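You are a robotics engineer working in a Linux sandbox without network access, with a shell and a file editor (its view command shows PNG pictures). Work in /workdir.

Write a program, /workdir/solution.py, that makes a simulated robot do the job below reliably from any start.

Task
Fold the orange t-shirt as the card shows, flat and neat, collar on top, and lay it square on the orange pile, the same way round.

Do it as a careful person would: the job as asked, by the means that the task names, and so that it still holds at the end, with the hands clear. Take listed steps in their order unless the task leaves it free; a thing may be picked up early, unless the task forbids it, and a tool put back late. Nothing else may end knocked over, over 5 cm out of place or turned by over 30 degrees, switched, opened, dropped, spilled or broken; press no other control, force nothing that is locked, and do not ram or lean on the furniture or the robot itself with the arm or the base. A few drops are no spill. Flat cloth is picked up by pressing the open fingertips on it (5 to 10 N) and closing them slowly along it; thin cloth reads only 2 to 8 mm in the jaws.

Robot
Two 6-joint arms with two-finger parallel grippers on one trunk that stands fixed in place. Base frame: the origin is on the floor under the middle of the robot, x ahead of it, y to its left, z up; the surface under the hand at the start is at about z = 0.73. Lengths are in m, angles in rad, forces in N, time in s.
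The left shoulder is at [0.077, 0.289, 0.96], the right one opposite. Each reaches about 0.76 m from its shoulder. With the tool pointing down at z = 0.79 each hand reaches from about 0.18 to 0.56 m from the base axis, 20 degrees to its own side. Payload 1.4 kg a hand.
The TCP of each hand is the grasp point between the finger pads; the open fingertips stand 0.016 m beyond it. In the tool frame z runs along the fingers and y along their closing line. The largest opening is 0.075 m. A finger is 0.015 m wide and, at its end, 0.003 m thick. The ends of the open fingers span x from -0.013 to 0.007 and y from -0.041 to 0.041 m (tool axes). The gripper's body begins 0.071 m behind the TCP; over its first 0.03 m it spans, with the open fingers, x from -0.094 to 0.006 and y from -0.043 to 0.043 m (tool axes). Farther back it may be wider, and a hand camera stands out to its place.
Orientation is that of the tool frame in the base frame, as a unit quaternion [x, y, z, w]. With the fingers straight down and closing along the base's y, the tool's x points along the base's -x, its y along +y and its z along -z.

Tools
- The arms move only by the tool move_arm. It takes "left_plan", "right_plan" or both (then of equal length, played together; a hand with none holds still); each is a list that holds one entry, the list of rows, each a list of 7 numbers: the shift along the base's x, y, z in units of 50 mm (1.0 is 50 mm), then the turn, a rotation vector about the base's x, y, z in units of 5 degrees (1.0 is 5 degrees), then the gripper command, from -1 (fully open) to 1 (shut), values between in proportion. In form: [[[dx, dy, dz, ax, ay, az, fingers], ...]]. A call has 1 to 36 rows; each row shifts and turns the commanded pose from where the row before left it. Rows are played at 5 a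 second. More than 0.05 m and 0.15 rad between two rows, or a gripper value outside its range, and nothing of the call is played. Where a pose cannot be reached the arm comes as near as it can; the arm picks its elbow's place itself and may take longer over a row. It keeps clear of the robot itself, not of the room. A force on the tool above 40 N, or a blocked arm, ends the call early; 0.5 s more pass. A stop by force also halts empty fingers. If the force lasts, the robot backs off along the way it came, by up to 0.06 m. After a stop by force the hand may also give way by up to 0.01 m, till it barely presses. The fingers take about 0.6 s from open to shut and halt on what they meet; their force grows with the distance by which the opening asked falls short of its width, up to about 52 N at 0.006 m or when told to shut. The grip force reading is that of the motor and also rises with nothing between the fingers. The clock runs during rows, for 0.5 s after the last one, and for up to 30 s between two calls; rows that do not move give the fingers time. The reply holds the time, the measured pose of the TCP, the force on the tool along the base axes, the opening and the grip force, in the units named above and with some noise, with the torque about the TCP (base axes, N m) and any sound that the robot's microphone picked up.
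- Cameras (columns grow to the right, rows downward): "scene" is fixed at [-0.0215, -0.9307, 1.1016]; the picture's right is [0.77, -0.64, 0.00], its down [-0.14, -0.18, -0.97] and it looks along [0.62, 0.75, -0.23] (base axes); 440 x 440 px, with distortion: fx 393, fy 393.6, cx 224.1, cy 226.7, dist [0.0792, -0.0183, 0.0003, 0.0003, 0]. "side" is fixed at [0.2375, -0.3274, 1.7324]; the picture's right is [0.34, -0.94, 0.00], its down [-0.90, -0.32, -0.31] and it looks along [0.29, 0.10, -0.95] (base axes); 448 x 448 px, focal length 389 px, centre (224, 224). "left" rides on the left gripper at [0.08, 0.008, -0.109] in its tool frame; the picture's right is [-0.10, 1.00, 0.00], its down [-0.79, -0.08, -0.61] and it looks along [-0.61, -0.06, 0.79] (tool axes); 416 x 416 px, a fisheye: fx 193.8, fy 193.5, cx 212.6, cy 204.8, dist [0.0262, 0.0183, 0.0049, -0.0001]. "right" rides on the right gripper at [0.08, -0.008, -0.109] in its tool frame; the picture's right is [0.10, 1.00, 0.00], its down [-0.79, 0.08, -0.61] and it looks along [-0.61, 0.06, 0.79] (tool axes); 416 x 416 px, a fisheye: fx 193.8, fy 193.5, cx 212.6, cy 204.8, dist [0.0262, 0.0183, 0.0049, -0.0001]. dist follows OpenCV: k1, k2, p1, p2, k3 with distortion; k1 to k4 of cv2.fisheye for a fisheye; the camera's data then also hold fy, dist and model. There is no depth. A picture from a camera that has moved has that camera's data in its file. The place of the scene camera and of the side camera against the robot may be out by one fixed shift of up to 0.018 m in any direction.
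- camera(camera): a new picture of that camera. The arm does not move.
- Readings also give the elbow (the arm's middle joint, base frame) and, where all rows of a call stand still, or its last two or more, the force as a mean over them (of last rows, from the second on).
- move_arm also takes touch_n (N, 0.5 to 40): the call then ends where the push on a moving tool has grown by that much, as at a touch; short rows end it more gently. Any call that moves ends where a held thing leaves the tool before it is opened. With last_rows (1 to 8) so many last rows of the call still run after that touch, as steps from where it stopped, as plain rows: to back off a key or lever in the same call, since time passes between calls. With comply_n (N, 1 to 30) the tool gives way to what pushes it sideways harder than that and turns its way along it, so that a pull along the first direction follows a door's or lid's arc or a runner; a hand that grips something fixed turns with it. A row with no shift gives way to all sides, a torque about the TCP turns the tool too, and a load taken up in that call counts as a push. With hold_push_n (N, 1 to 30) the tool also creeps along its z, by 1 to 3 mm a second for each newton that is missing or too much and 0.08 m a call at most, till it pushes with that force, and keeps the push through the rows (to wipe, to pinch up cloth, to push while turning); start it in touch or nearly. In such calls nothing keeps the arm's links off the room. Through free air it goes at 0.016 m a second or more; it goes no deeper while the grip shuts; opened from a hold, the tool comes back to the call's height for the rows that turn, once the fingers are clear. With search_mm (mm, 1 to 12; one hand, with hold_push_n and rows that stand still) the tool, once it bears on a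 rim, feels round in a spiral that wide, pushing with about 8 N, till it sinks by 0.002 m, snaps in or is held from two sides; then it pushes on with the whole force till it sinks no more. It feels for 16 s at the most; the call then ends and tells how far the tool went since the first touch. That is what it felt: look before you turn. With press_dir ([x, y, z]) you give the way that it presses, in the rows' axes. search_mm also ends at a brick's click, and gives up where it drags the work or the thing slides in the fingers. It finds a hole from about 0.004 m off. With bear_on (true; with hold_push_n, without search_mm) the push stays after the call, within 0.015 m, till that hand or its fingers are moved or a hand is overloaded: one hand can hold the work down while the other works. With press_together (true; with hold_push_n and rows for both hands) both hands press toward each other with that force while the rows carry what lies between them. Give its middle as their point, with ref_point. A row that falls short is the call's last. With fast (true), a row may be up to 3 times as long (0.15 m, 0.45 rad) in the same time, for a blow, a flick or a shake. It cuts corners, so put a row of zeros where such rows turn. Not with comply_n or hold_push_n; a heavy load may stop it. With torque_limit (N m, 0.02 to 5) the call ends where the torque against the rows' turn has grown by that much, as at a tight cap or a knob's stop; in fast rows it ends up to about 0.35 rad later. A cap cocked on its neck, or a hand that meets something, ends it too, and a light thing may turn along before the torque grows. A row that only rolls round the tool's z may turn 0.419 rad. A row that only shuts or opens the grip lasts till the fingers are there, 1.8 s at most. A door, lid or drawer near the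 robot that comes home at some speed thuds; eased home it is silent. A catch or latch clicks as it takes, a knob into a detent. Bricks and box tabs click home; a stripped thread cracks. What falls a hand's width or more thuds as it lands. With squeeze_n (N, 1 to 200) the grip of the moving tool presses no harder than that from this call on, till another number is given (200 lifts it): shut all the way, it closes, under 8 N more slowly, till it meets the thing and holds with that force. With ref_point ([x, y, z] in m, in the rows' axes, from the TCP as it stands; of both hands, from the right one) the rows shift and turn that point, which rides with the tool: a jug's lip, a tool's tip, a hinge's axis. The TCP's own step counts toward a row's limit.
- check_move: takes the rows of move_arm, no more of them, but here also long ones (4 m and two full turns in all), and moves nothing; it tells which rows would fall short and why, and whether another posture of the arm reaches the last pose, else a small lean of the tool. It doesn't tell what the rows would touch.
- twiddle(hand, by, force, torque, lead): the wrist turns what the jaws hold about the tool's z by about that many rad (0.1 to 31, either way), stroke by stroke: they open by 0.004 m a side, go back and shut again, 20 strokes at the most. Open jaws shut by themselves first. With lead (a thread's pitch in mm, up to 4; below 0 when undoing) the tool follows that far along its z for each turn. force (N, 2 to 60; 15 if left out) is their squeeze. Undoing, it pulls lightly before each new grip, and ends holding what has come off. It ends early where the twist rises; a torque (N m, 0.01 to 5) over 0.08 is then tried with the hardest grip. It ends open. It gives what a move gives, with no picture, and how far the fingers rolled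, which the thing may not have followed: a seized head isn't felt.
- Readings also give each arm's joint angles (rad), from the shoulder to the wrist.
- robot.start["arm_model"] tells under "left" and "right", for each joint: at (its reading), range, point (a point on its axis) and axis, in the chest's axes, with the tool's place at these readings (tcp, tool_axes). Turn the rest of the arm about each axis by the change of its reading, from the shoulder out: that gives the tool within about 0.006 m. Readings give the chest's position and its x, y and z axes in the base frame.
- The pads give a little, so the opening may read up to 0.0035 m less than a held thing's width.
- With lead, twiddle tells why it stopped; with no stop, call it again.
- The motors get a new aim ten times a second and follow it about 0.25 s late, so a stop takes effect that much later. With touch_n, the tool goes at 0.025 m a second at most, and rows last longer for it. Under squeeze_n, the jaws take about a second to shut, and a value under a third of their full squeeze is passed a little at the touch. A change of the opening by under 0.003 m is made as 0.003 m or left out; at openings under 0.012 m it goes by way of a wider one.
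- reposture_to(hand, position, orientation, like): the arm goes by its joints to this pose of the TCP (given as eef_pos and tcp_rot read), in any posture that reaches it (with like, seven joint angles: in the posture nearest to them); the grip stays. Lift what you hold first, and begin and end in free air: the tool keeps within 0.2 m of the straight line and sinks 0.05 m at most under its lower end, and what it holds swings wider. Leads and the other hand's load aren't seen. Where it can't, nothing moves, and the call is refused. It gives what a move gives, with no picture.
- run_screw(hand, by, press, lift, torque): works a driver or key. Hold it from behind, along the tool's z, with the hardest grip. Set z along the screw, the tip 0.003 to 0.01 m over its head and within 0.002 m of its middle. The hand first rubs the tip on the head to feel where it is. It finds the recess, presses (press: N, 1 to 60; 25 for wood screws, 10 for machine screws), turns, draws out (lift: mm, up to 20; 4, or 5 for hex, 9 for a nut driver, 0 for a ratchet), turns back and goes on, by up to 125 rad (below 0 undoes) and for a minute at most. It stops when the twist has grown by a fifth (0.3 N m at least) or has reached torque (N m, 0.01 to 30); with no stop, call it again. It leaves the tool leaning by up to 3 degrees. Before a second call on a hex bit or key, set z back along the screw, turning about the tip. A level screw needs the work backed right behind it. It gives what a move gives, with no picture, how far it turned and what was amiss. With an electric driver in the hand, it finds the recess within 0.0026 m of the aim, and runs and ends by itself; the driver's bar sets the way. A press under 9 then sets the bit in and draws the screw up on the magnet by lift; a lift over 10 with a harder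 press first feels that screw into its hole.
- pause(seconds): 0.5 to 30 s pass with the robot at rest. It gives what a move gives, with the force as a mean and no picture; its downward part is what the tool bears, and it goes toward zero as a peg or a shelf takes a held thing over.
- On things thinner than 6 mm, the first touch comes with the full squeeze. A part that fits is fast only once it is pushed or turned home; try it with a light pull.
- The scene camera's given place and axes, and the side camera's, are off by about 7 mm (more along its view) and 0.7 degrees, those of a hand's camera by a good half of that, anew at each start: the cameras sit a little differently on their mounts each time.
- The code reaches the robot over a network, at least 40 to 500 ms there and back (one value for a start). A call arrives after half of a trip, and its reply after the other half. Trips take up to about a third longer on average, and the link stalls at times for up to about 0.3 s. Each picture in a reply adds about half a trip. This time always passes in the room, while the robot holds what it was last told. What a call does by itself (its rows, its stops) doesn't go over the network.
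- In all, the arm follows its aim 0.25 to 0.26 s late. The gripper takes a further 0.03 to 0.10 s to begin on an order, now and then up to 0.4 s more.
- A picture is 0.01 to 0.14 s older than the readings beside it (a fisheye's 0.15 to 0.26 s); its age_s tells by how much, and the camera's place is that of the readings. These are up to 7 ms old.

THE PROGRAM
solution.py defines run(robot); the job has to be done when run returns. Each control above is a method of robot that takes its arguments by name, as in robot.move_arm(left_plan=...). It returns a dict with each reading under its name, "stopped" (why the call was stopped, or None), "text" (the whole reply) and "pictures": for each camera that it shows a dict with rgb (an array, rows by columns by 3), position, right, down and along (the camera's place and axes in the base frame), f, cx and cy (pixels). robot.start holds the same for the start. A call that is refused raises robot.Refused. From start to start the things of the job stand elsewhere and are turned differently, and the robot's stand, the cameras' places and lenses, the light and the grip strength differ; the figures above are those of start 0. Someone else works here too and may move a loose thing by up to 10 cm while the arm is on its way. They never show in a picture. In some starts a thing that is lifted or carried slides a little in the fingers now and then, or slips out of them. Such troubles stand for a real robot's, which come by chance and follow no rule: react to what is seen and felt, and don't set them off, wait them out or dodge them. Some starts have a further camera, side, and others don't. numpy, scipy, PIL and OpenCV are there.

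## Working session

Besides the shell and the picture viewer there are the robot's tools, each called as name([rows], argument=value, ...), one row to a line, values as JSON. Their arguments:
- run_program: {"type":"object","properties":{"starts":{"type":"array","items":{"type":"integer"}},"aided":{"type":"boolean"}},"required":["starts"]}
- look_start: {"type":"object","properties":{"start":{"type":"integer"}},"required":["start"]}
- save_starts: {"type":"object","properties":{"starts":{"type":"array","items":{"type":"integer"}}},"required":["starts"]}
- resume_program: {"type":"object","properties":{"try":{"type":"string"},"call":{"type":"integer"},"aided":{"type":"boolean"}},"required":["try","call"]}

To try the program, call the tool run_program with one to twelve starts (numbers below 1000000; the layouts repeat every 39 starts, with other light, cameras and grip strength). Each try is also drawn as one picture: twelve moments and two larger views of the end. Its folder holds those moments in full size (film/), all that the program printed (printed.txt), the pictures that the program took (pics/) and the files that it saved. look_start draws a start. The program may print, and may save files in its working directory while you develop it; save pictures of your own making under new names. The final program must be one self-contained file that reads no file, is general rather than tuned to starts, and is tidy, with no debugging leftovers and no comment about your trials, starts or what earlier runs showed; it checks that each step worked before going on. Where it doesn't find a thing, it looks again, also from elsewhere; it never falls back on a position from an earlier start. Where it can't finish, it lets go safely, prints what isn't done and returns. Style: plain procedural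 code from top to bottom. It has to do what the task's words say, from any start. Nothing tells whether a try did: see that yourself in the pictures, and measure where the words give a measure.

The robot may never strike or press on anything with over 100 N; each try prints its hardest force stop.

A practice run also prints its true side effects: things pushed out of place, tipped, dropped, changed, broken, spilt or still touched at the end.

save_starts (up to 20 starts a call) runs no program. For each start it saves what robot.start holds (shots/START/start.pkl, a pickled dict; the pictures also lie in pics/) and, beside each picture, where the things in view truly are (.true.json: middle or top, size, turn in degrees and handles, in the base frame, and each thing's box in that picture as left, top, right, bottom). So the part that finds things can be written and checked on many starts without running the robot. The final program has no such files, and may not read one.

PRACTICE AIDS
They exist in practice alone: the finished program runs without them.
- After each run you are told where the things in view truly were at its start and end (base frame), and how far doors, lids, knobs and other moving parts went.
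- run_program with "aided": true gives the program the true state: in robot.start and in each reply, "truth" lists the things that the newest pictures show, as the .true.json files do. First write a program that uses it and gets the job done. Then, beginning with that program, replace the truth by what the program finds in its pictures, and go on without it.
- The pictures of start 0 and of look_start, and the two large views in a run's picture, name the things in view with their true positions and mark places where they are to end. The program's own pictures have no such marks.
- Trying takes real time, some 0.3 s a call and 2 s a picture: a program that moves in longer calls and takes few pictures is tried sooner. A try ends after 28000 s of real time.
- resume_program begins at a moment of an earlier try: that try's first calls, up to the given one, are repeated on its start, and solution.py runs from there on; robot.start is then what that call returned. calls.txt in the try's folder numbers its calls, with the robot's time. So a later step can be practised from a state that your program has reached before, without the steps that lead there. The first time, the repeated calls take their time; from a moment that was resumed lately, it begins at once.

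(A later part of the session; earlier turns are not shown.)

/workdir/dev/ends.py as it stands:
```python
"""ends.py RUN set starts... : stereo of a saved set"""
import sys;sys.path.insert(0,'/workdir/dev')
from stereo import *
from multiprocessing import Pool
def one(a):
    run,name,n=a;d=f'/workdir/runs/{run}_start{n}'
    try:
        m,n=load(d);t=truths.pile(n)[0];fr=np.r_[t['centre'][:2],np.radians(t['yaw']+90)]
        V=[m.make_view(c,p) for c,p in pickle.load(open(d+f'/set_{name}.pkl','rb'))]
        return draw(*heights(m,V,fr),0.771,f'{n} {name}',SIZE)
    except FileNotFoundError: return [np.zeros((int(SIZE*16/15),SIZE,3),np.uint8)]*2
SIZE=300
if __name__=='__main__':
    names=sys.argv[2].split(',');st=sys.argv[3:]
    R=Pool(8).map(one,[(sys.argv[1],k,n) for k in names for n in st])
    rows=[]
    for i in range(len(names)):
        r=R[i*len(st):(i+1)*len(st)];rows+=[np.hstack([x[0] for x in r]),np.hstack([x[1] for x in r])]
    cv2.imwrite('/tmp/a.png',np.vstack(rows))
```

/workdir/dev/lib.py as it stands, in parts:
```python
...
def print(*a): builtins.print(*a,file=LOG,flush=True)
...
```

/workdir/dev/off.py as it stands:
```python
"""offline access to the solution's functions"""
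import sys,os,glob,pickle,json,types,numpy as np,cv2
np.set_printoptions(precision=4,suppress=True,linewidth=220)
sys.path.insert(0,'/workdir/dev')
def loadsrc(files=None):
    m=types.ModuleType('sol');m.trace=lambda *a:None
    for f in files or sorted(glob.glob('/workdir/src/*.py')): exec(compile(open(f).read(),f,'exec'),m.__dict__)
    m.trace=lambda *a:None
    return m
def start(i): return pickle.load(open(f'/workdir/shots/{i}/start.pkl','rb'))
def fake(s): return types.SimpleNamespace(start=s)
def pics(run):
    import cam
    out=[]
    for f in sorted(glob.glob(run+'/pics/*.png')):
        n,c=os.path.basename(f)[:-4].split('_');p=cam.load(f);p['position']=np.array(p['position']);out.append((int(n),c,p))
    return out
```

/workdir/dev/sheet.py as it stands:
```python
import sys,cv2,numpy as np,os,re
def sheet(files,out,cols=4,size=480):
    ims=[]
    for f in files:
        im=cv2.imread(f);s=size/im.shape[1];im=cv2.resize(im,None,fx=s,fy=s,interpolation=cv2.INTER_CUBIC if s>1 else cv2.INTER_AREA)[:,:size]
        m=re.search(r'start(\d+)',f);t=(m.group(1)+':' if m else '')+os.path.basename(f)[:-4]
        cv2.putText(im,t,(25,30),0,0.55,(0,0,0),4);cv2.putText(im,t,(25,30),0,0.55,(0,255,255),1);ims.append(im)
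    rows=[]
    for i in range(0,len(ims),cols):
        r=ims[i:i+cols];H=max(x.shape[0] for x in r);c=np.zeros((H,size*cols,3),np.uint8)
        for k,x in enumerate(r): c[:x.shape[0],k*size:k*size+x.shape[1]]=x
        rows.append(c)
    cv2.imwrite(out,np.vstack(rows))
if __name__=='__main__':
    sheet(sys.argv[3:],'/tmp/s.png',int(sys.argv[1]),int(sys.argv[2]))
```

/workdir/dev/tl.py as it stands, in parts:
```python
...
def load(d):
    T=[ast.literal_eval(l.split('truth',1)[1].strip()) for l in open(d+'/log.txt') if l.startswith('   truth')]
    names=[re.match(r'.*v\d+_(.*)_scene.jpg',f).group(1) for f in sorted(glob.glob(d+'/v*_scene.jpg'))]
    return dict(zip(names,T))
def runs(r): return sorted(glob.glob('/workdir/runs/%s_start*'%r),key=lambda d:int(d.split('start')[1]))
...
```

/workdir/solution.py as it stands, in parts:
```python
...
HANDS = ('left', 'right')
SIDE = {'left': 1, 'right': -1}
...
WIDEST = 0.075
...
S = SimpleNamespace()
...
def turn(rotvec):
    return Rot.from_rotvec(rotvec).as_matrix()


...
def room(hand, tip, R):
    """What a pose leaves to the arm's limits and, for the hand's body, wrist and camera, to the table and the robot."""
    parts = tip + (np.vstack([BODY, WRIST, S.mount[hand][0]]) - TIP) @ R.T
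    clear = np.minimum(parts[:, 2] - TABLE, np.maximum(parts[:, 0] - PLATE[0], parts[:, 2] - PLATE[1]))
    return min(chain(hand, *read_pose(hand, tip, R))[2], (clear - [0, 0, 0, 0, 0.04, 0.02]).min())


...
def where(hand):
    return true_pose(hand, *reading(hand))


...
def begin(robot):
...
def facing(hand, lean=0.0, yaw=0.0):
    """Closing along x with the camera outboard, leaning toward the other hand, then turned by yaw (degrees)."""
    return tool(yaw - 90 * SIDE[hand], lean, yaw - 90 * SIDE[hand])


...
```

View /tmp/a.png

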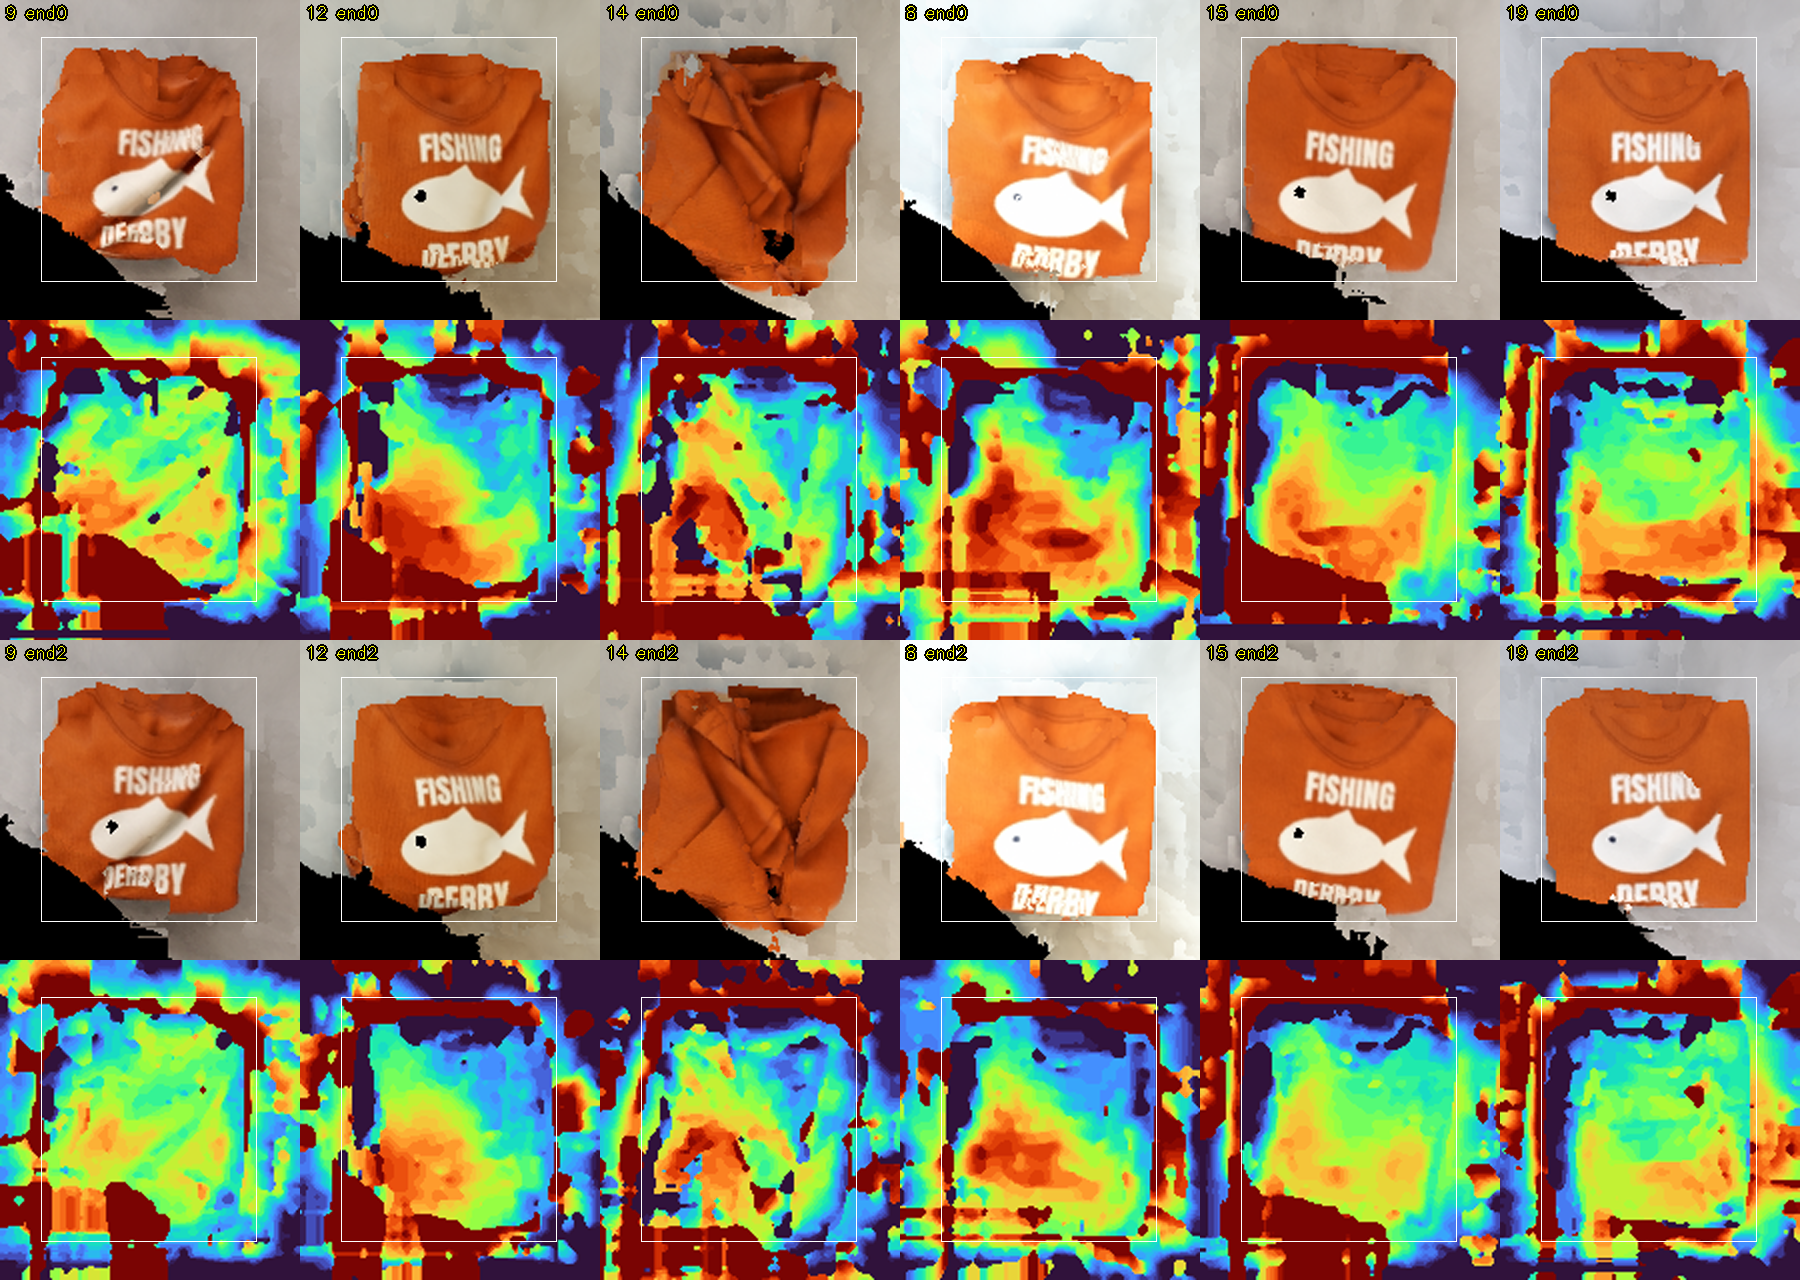

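```bash
cd /workdir; time python3 dev/ends.py 014 end0,end2 0 10 3 11 1 16; grep -h -E "PINCH|HELD|MISSED|CORNERS|half" runs/014_start{14,12,8,10,3,16}/log.txt | cut -c1-200
```

```text
PINCH [('left', [-0.0, 1.0, 1.0], 0.0034, 47.7), ('right', [1.0, -0.0, 2.0], 0.0031, 48.5)]
HELD [('left', 0.0031, 48.0), ('right', 0.0028, 48.5)]
PINCH [('left', [7.0, 0.0, 1.0], 0.0059, 5.9), ('right', [5.0, 0.0, 2.0], 0.002, 50.3)]
HELD [('left', 0.0031, 49.9), ('right', 0.0017, 49.9)]
PINCH [('left', [12.0, -7.0, 1.0], 0.0076, 10.1), ('right', [6.0, 4.0, 0.0], 0.0045, 49.6)]
HELD [('left', 0.0067, 6.2), ('right', 0.0045, 50.2)]
CORNERS {'left': array([ 0.2222, -0.0823]), 'right': array([0.2332, 0.0787])} vL 0.0805 SHIFT 0
PINCH [('left', [5.0, -4.0, 1.0], 0.0076, 8.2), ('right', [-12.0, -6.0, 10.0], 0.0028, 12.8)]
HELD [('left', 0.0028, 45.1), ('right', 0.0028, 12.4)]
half 0.0795344861107247 off 0.0021100144332212474
PINCH [('left', [-1.0, 0.0, -0.0], 0.0032, 51.0), ('right', [-0.0, -1.0, 2.0], 0.0032, 49.6)]
HELD [('left', 0.0032, 50.9), ('right', 0.0032, 50.0)]
PINCH [('left', [7.0, -0.0, -0.0], 0.0029, 50.8), ('right', [6.0, -0.0, 3.0], 0.0023, 50.7)]
HELD [('left', 0.0026, 51.0), ('right', 0.002, 50.9)]
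PINCH [('left', [8.0, -5.0, -1.0], 0.0061, 7.6), ('right', [7.0, 5.0, 1.0], 0.0035, 51.1)]
HELD [('left', 0.0035, 50.8), ('right', 0.0035, 50.9)]
CORNERS {'left': array([ 0.2294, -0.0794]), 'right': array([0.2319, 0.0816])} vL 0.0805 SHIFT 0
PINCH [('left', [9.0, -6.0, 2.0], 0.0046, 50.5), ('right', [-5.0, -2.0, -1.0], 0.0032, 34.1)]
HELD [('left', 0.0041, 51.1), ('right', 0.0032, 34.0)]
half 0.07725112382902047 off 0.0032928161820361705
PINCH [('left', [2.0, 1.0, -0.0], 0.0032, 39.1), ('right', [-0.0, -1.0, 3.0], 0.0031, 39.8)]
HELD [('left', 0.0031, 39.6), ('right', 0.0031, 40.5)]
PINCH [('left', [7.0, 0.0, -0.0], 0.0024, 54.1), ('right', [4.0, -0.0, 4.0], 0.0024, 55.3)]
HELD [('left', 0.0024, 55.2), ('right', 0.0022, 55.1)]
PINCH [('left', [5.0, -2.0, -0.0], 0.0036, 55.1), ('right', [9.0, 6.0, 1.0], 0.0068, 14.8)]
HELD [('left', 0.0034, 55.0), ('right', 0.0065, 13.4)]
CORNERS {'left': array([ 0.2301, -0.0806]), 'right': array([0.2399, 0.0804])} vL 0.0805 SHIFT 0
PINCH [('left', [7.0, -5.0, 1.0], 0.0041, 55.2), ('right', [7.0, 0.0, -0.0], 0.0075, 6.7)]
HELD [('left', 0.0041, 55.2), ('right', 0.0032, 49.1)]
half 0.07946958688144921 off 0.004057027282933808
PINCH [('left', [1.0, -0.0, -1.0], 0.0032, 52.5), ('right', [-2.0, -1.0, 1.0], 0.0029, 52.5)]
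HELD [('left', 0.0032, 51.7), ('right', 0.0029, 52.2)]
PINCH [('left', [9.0, -1.0, -2.0], 0.0025, 52.3), ('right', [5.0, -2.0, 2.0], 0.0018, 48.6)]
HELD [('left', 0.0025, 51.8), ('right', 0.0018, 48.3)]
PINCH [('left', [3.0, -2.0, -2.0], 0.0036, 51.6), ('right', [3.0, 5.0, 0.0], 0.0029, 52.2)]
HELD [('left', 0.0036, 51.6), ('right', 0.0029, 51.9)]
CORNERS {'left': array([ 0.2164, -0.0924]), 'right': array([0.2413, 0.0806])} vL 0.09250000000000001 SHIFT 0.012
PINCH [('left', [-0.0, 1.0, -4.0], 0.004, 13.2), ('right', [4.0, 4.0, 1.0], 0.0083, 31.0)]
HELD [('left', 0.004, 12.3), ('right', 0.0076, 28.1)]
half 0.08690209379387433 off -0.008204627139337065
PINCH [('left', [-0.0, 1.0, 0.0], 0.0031, 45.7), ('right', [-3.0, -1.0, -0.0], 0.0029, 50.0)]
HELD [('left', 0.0031, 45.9), ('right', 0.0029, 49.7)]
PINCH [('left', [7.0, 1.0, 0.0], 0.0036, 50.1), ('right', [5.0, -1.0, 2.0], 0.0017, 49.9)]
HELD [('left', 0.0034, 49.9), ('right', 0.0017, 50.7)]
PINCH [('left', [9.0, -5.0, -1.0], 0.0065, 7.9), ('right', [5.0, 6.0, -1.0], 0.0065, 8.2)]
HELD [('left', 0.0062, 6.7), ('right', 0.0036, 50.2)]
CORNERS {'left': array([ 0.2314, -0.0814]), 'right': array([0.2412, 0.0796])} vL 0.0805 SHIFT 0
PINCH [('left', [2.0, -3.0, -3.0], 0.0029, 9.4), ('right', [-13.0, -10.0, 4.0], 0.0012, 49.9)]
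HELD [('left', 0.0029, 7.9), ('right', 0.0012, 50.1)]
MISSED O 0
PINCH [('left', [6.0, -4.0, -1.0], 0.0041, 49.9), ('right', [-9.0, -11.0, 2.0], 0.0024, 8.1)]
HELD [('left', 0.0041, 50.1), ('right', 0.0022, 7.7)]
half 0.08176955411886666 off 0.004683595698648849
PINCH [('left', [-6.0, 2.0, -4.0], 0.003, 57.1), ('right', [-2.0, -0.0, 1.0], 0.0029, 47.4)]
HELD [('left', 0.0029, 56.6), ('right', 0.0029, 46.7)]
PINCH [('left', [-2.0, -0.0, -4.0], 0.002, 59.4), ('right', [6.0, -0.0, 3.0], 0.0022, 60.1)]
HELD [('left', 0.002, 59.0), ('right', 0.0022, 59.6)]
PINCH [('left', [-0.0, -0.0, -3.0], 0.0032, 59.9), ('right', [6.0, 5.0, -0.0], 0.0035, 55.9)]
HELD [('left', 0.0032, 59.8), ('right', 0.0034, 55.9)]
CORNERS {'left': array([ 0.2329, -0.0804]), 'right': array([0.2336, 0.0806])} vL 0.0805 SHIFT 0
PINCH [('left', [3.0, -2.0, -3.0], 0.0045, 60.2), ('right', [6.0, 3.0, 1.0], 0.0068, 32.0)]
HELD [('left', 0.0044, 60.3), ('right', 0.0061, 27.9)]
half 0.07991663042002545 off 0.001776208712256642
real	0m12.035s
user	0m22.812s
sys	0m0.731s
```

View /tmp/a.png

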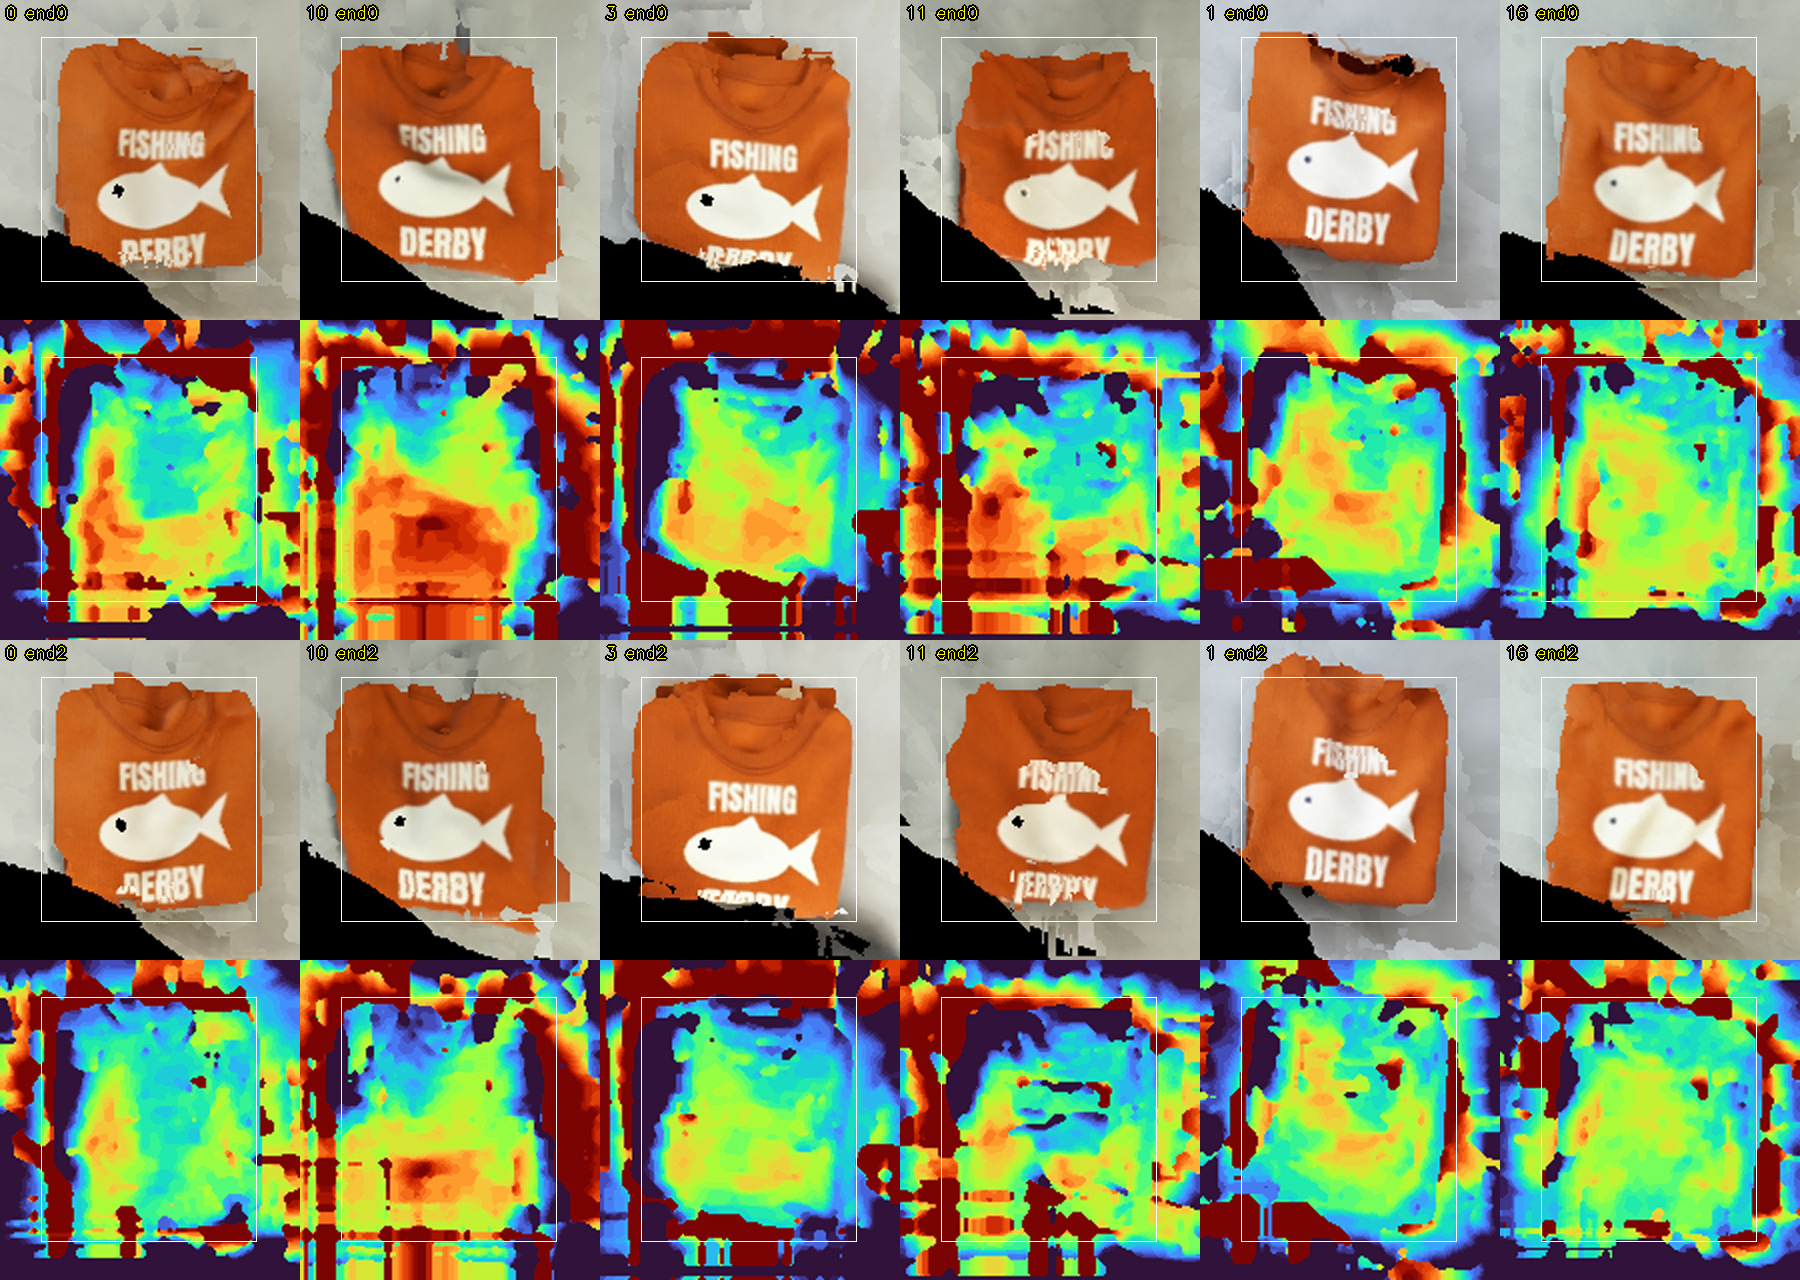

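```bash
cd /workdir; python3 - <<'E'
import sys;sys.path.insert(0,'dev')
import tl,numpy as np
for d in tl.runs('014'):
    T=tl.load(d);print(d[-7:],*['%s %.0f'%(k,(T[k]['top_z']-0.73)*1e3) for k in('turned','flipped','sides','strip','packet','round')],*['%s %.0f'%(k,(T[k]['top_z']-0.771)*1e3) for k in('end0','end1','end2')])
E
ls runs/014_start14/pics | tail -8; ls runs/014_start14/pics/*true* 2>/dev/null | head -3; head -5 runs/014_start14/calls.txt; grep -n "" runs/014_start14/log.txt | tail -42 | cut -c1-210 | grep -v truth
```

```text
_start0 turned 7 flipped 21 sides 31 strip 28 packet 40 round 39 end0 42 end1 41 end2 37
_start1 turned 7 flipped 23 sides 29 strip 23 packet 47 round 38 end0 56 end1 47 end2 42
_start3 turned 7 flipped 21 sides 40 strip 40 packet 43 round 40 end0 40 end1 37 end2 36
_start8 turned 7 flipped 27 sides 26 strip 27 packet 46 round 38 end0 49 end1 47 end2 45
_start9 turned 7 flipped 23 sides 42 strip 41 packet 46 round 48 end0 49 end1 47 end2 39
start10 turned 7 flipped 33 sides 42 strip 40 packet 41 round 41 end0 49 end1 38 end2 38
start11 turned 7 flipped 27 sides 27 strip 26 packet 46 round 45 end0 46 end1 42 end2 39
start12 turned 7 flipped 25 sides 26 strip 25 packet 43 round 41 end0 51 end1 52 end2 49
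start14 turned 8 flipped 22 sides 26 strip 25 packet 42 round 41 end0 49 end1 49 end2 47
start15 turned 8 flipped 22 sides 25 strip 25 packet 41 round 40 end0 46 end1 40 end2 39
start16 turned 10 flipped 24 sides 32 strip 33 packet 45 round 40 end0 35 end1 33 end2 31
start19 turned 7 flipped 22 sides 31 strip 29 packet 43 round 39 end0 42 end1 37 end2 36
185_right.json
185_right.png
187_right.json
187_right.png
189_right.json
189_right.png
190_scene.json
190_scene.png
1 1.6 s move_arm
2 1.7 s camera
3 1.9 s camera
4 4.5 s move_arm
5 4.6 s camera
110:  t=205.2 w=1658 l [ 0.3215 -0.3107  0.877 ] err[-2  0  0] F[-4  9 -1] w0.0028 r [ 0.3552 -0.4683  0.8733] err[ 1 -1  0] F[-4  4 -1] w0.0028 
112:MID 0 0.115 -0.093 -0.144 e 0.011 skew 0.008 us -0.128
113:  t=209.8 w=1735 l [ 0.2012 -0.3375  0.9936] err[ 1  2 -8] F[-2  7 -4] w0.0028 r [ 0.2379 -0.4924  1.0008] err[ 2  2 -2] F[ 0  0 -1] w0.0028 
114:  t=210.8 w=1747 l [ 0.2011 -0.3404  1.0046] err[ 1 -1  3] F[-2  6 -3] w0.0028 
115:  t=213.9 w=1789 l [ 0.3244 -0.3106  0.873 ] err[-1  0 -2] F[-4 10 -1] w0.0028 r [ 0.3622 -0.4657  0.874 ] err[ 0 -1 -1] F[-4  4 -1] w0.0028 
117:MID 1 0.114 -0.098 -0.145 e 0.008 skew -0.001 us -0.113
118:  t=218.5 w=1852 l [ 0.206  -0.3383  0.9894] err[ 3  1 -9] F[-1  5 -4] w0.0028 r [ 0.2406 -0.4928  1.0095] err[1 1 4] F[-1  2 -2] w0.0028 
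119:  t=219.5 w=1860 l [ 0.2031 -0.3385  0.99  ] err[ 0  0 -8] F[ 3 -7  1] w0.0028 r [ 0.2392 -0.4936  1.0093] err[0 0 4] F[1 0 2] w0.0028 
120:  t=222.7 w=1901 l [ 0.321  -0.3108  0.8721] err[-3  0 -1] F[-4  8 -1] w0.0028 r [ 0.3625 -0.4645  0.8752] err[-3  0 -1] F[-4  3 -1] w0.0028 
122:MID 2 0.117 -0.105 -0.150 e 0.011 skew -0.007 us -0.110
123:  t=225.0 w=1939 l [ 0.3829 -0.2997  0.7992] err[-4 -4  7] F[-6  8  2] w0.0028 r [ 0.4249 -0.4467  0.7896] err[-5  2 -2] F[0 0 2] w0.0028 
125:WAY left 0
126:WAY right 0
127:  t=227.8 w=1977 l [ 0.4499 -0.2755  0.8472] err[ 6  3 -5] F[-1  1 -2] w0.0496 r [ 0.4886 -0.4344  0.859 ] err[ 2  2 -4] F[-1  0 -2] w0.0501 
128:  t=231.1 w=1982 l [0.3592 0.1997 0.9746] err[-1  0  5] F[4 0 2] w0.0496 
129:  t=234.3 w=1985 r [ 0.3459 -0.3827  0.9389] err[-1  1  2] F[ 3 -2  2] w0.0750 
130:  t=236.3 w=1991 r [ 0.4497 -0.3616  0.9239] err[-2  4 -2] F[-6  0 -2] w0.0750 
131:  t=238.4 w=1994 r [ 0.487  -0.479   0.9184] err[-1 -3  0] F[-6  2 -2] w0.0750 
132:  t=240.3 w=1998 r [ 0.3603 -0.4732  0.9123] err[-10   3  -7] F[ 1 -1 -1] w0.0750 
133:  t=242.3 w=2001 r [ 0.3959 -0.4165  0.9114] err[-2  5 -3] F[ 0 -1 -2] w0.0750 
135:  t=250.5 w=2088 r [ 0.2292 -0.3357  0.8303] err[-25 153   0] F[-1 -1 -1] w0.0252 
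136:  t=255.5 w=2146 r [ 0.2602 -0.4946  0.8308] err[ 5 -6  1] F[ 0  1 -2] w0.0252 
137:  t=258.5 w=2152 r [ 0.3456 -0.3828  0.9377] err[-1  1  1] F[ 1  0 -2] w0.0750 
138:  t=260.5 w=2156 r [ 0.4519 -0.3656  0.9255] err[ 0  0 -1] F[-6  0 -3] w0.0750 
139:  t=262.6 w=2160 r [ 0.4895 -0.4781  0.9236] err[ 1 -3  5] F[-6  2 -2] w0.0750 
140:  t=264.6 w=2165 r [ 0.3602 -0.4709  0.9105] err[-10   5  -9] F[-1  0 -2] w0.0750 
141:  t=266.6 w=2168 r [ 0.3979 -0.4164  0.9142] err[0 5 0] F[ 0  0 -2] w0.0750 
143:STROKE 0.79 0.04 0.13
144:  t=274.8 w=2213 r [ 0.4243 -0.447   0.7915] err[-47 -14 -39] F[-4  2  1] w0.0000 
145:  t=276.6 w=2226 r [ 0.4751 -0.4324  0.8275] err[ 3  0 -3] F[-1  0 -1] w0.0000 
146:  t=279.4 w=2228 r [ 0.3456 -0.3838  0.9377] err[-1  0  1] F[ 3 -1  1] w0.0750 
147:  t=281.4 w=2232 r [ 0.4495 -0.3609  0.9252] err[-2  4 -1] F[-7  0 -3] w0.0750 
148:  t=283.4 w=2236 r [ 0.4865 -0.4788  0.9177] err[-2 -3 -1] F[-8  3 -3] w0.0750 
149:  t=285.4 w=2239 r [ 0.3598 -0.4728  0.9138] err[-10   3  -5] F[ 0  1 -2] w0.0750 
150:  t=287.4 w=2242 r [ 0.3947 -0.4183  0.913 ] err[-4  3 -1] F[ 0  1 -2] w0.0750 
```

```bash
cd /workdir; python3 dev/sheet.py 4 450 runs/014_start{11,16,9,0}/v*_strip.jpg runs/014_start{11,16,9,0}/v*_packet.jpg runs/014_start{11,16,9,0}/v*_round.jpg
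```

```text
(no output)
```

View /tmp/s.png

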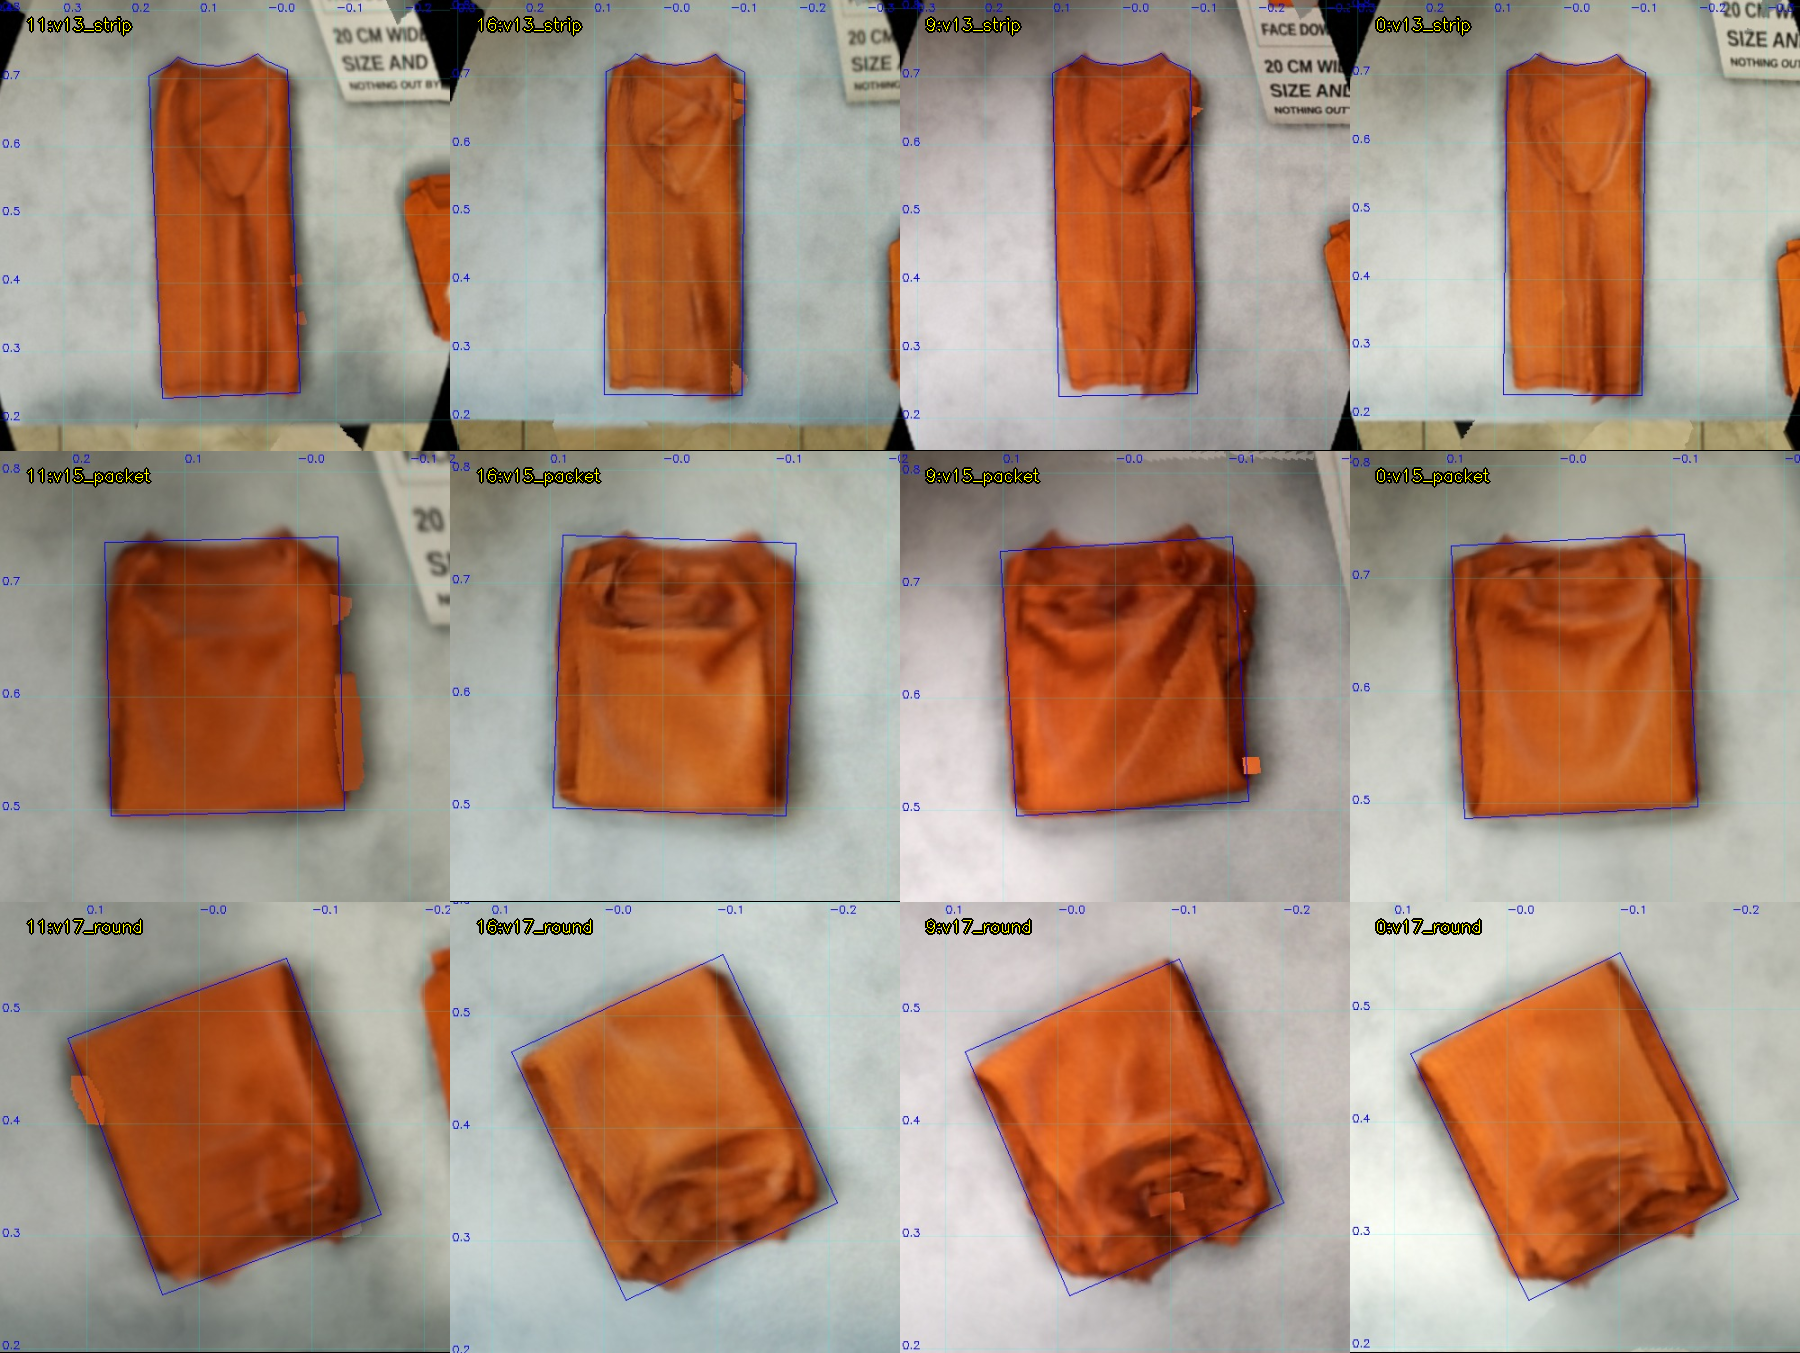

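```bash
cd /workdir; cat dev/build.sh; cat > dev/rb.py <<'E'
"""rb.py RUNDIR picture-name exp.py [k=v ...]: build a solution.py that resumes at the move before that picture; prints the call"""
import sys,glob,pickle,re,base64,os,numpy as np
d='/workdir/runs/'+sys.argv[1];L=open(d+'/log.txt').read().split('\n')
i=[k for k,l in enumerate(L) if l.startswith(sys.argv[2])][0]
t=[float(re.match(r'  t=([\d.]+)',l).group(1)) for l in L[:i] if l.startswith('  t=')];n=len(t)-1
rec=pickle.load(open(d+'/rec.pkl','rb'));aim=rec[n][0]
calls=[l.split() for l in open(d+'/calls.txt') if 'move_arm' in l];call=min(calls,key=lambda c:abs(float(c[1])-t[-1]))
st=pickle.load(open(d+'/state.pkl','rb'));st['aim']=aim
def plain(x): return {k:plain(v) for k,v in x.items()} if isinstance(x,dict) else [plain(v) for v in x] if isinstance(x,tuple) else x.tolist()
src=''.join(open(f).read() for f in sorted(glob.glob('/workdir/src/*.py')))+open('/workdir/dev/harness.py').read()
src+='\nSTATE=%r\nOPT=dict(%s)\n'%(plain(st),','.join(sys.argv[4:]))+open('/workdir/dev/'+sys.argv[3]).read()
open('/workdir/solution.py','w').write(src);print(sys.argv[1],'call',call)
E
cat >> dev/harness.py <<'E'
def resume(robot):
    S.robot,S.now=robot,robot.start
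    for k in('error','base','middle'): setattr(S,k,{h:np.array(v) for h,v in STATE[k].items()})
    for k in('mount','aim'): setattr(S,k,{h:tuple(np.array(x) for x in v) for h,v in STATE[k].items()})
    S.opening={h:WIDEST for h in HANDS};S.goal={h:(*where(h),WIDEST,0.0) for h in HANDS}
    return np.array(STATE['pile'])
E
grep -n -E "SEE strip|^strip" runs/014_start16/log.txt | cut -c1-250
python3 - <<'E'
import sys;sys.path.insert(0,'/workdir/dev')
from off import *
m=loadsrc();m.begin(fake(start(16)));m.S.error={h:m.ERROR_MEAN for h in m.HANDS}
for lean in (25,33,45):
  print('lean',lean)
  for x in (0.4,0.44,0.48,0.52,0.56):
    print(x,[ (t,round(min(m.room(h,np.array([x,dy+s*0.085,0.757]),m.turn(np.radians(t)*np.array([0,1,0]))@m.facing(h,lean)) for h,s in m.SIDE.items() for dy in (-0.02,0.06)),3)) for t in (-10,0,10,20,30,40,50)])
E
```

```text
#!/bin/bash
# usage: build.sh experiment.py
cd /workdir; cat src/*.py dev/harness.py dev/$1 > solution.py; python3 -c "import ast;ast.parse(open('/workdir/solution.py').read())"
58:SEE strip guess [ 0.2353 -0.0325  0.05  ] found [ 0.2333 -0.0157 -0.0075] cover 0.88
60:strip [0.02   0.0948 0.44   0.1036] [ 0.02   -0.0996  0.44   -0.0908] [ 0.0036 -0.08    0.0119  0.08  ] [ 0.4837 -0.03    0.483   0.03  ]
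lean 25
0.4 [(-10, np.float64(0.088)), (0, np.float64(0.088)), (10, np.float64(0.086)), (20, np.float64(0.063)), (30, np.float64(0.027)), (40, np.float64(-0.035)), (50, np.float64(-0.077))]
0.44 [(-10, np.float64(0.088)), (0, np.float64(0.088)), (10, np.float64(0.065)), (20, np.float64(0.028)), (30, np.float64(-0.016)), (40, np.float64(-0.058)), (50, np.float64(-0.079))]
0.48 [(-10, np.float64(0.088)), (0, np.float64(0.069)), (10, np.float64(0.03)), (20, np.float64(-0.007)), (30, np.float64(-0.046)), (40, np.float64(-0.082)), (50, np.float64(-0.116))]
0.52 [(-10, np.float64(0.072)), (0, np.float64(0.034)), (10, np.float64(-0.005)), (20, np.float64(-0.045)), (30, np.float64(-0.084)), (40, np.float64(-0.12)), (50, np.float64(-0.154))]
0.56 [(-10, np.float64(0.037)), (0, np.float64(-0.001)), (10, np.float64(-0.042)), (20, np.float64(-0.082)), (30, np.float64(-0.122)), (40, np.float64(-0.158)), (50, np.float64(-0.192))]
lean 33
0.4 [(-10, np.float64(0.071)), (0, np.float64(0.07)), (10, np.float64(0.068)), (20, np.float64(0.064)), (30, np.float64(0.046)), (40, np.float64(0.002)), (50, np.float64(-0.068))]
0.44 [(-10, np.float64(0.071)), (0, np.float64(0.07)), (10, np.float64(0.068)), (20, np.float64(0.045)), (30, np.float64(0.009)), (40, np.float64(-0.056)), (50, np.float64(-0.077))]
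0.48 [(-10, np.float64(0.071)), (0, np.float64(0.07)), (10, np.float64(0.047)), (20, np.float64(0.009)), (30, np.float64(-0.036)), (40, np.float64(-0.066)), (50, np.float64(-0.1))]
0.52 [(-10, np.float64(0.071)), (0, np.float64(0.049)), (10, np.float64(0.01)), (20, np.float64(-0.028)), (30, np.float64(-0.067)), (40, np.float64(-0.104)), (50, np.float64(-0.139))]
0.56 [(-10, np.float64(0.052)), (0, np.float64(0.013)), (10, np.float64(-0.027)), (20, np.float64(-0.067)), (30, np.float64(-0.106)), (40, np.float64(-0.143)), (50, np.float64(-0.177))]
lean 45
0.4 [(-10, np.float64(0.042)), (0, np.float64(0.041)), (10, np.float64(0.039)), (20, np.float64(0.036)), (30, np.float64(0.033)), (40, np.float64(0.016)), (50, np.float64(-0.032))]
0.44 [(-10, np.float64(0.042)), (0, np.float64(0.041)), (10, np.float64(0.039)), (20, np.float64(0.036)), (30, np.float64(0.033)), (40, np.float64(-0.022)), (50, np.float64(-0.075))]
0.48 [(-10, np.float64(0.042)), (0, np.float64(0.041)), (10, np.float64(0.039)), (20, np.float64(0.034)), (30, np.float64(-0.009)), (40, np.float64(-0.055)), (50, np.float64(-0.077))]
0.52 [(-10, np.float64(0.042)), (0, np.float64(0.041)), (10, np.float64(0.033)), (20, np.float64(-0.004)), (30, np.float64(-0.042)), (40, np.float64(-0.078)), (50, np.float64(-0.112))]
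0.56 [(-10, np.float64(0.042)), (0, np.float64(0.032)), (10, np.float64(-0.005)), (20, np.float64(-0.044)), (30, np.float64(-0.082)), (40, np.float64(-0.118)), (50, np.float64(-0.152))]
```

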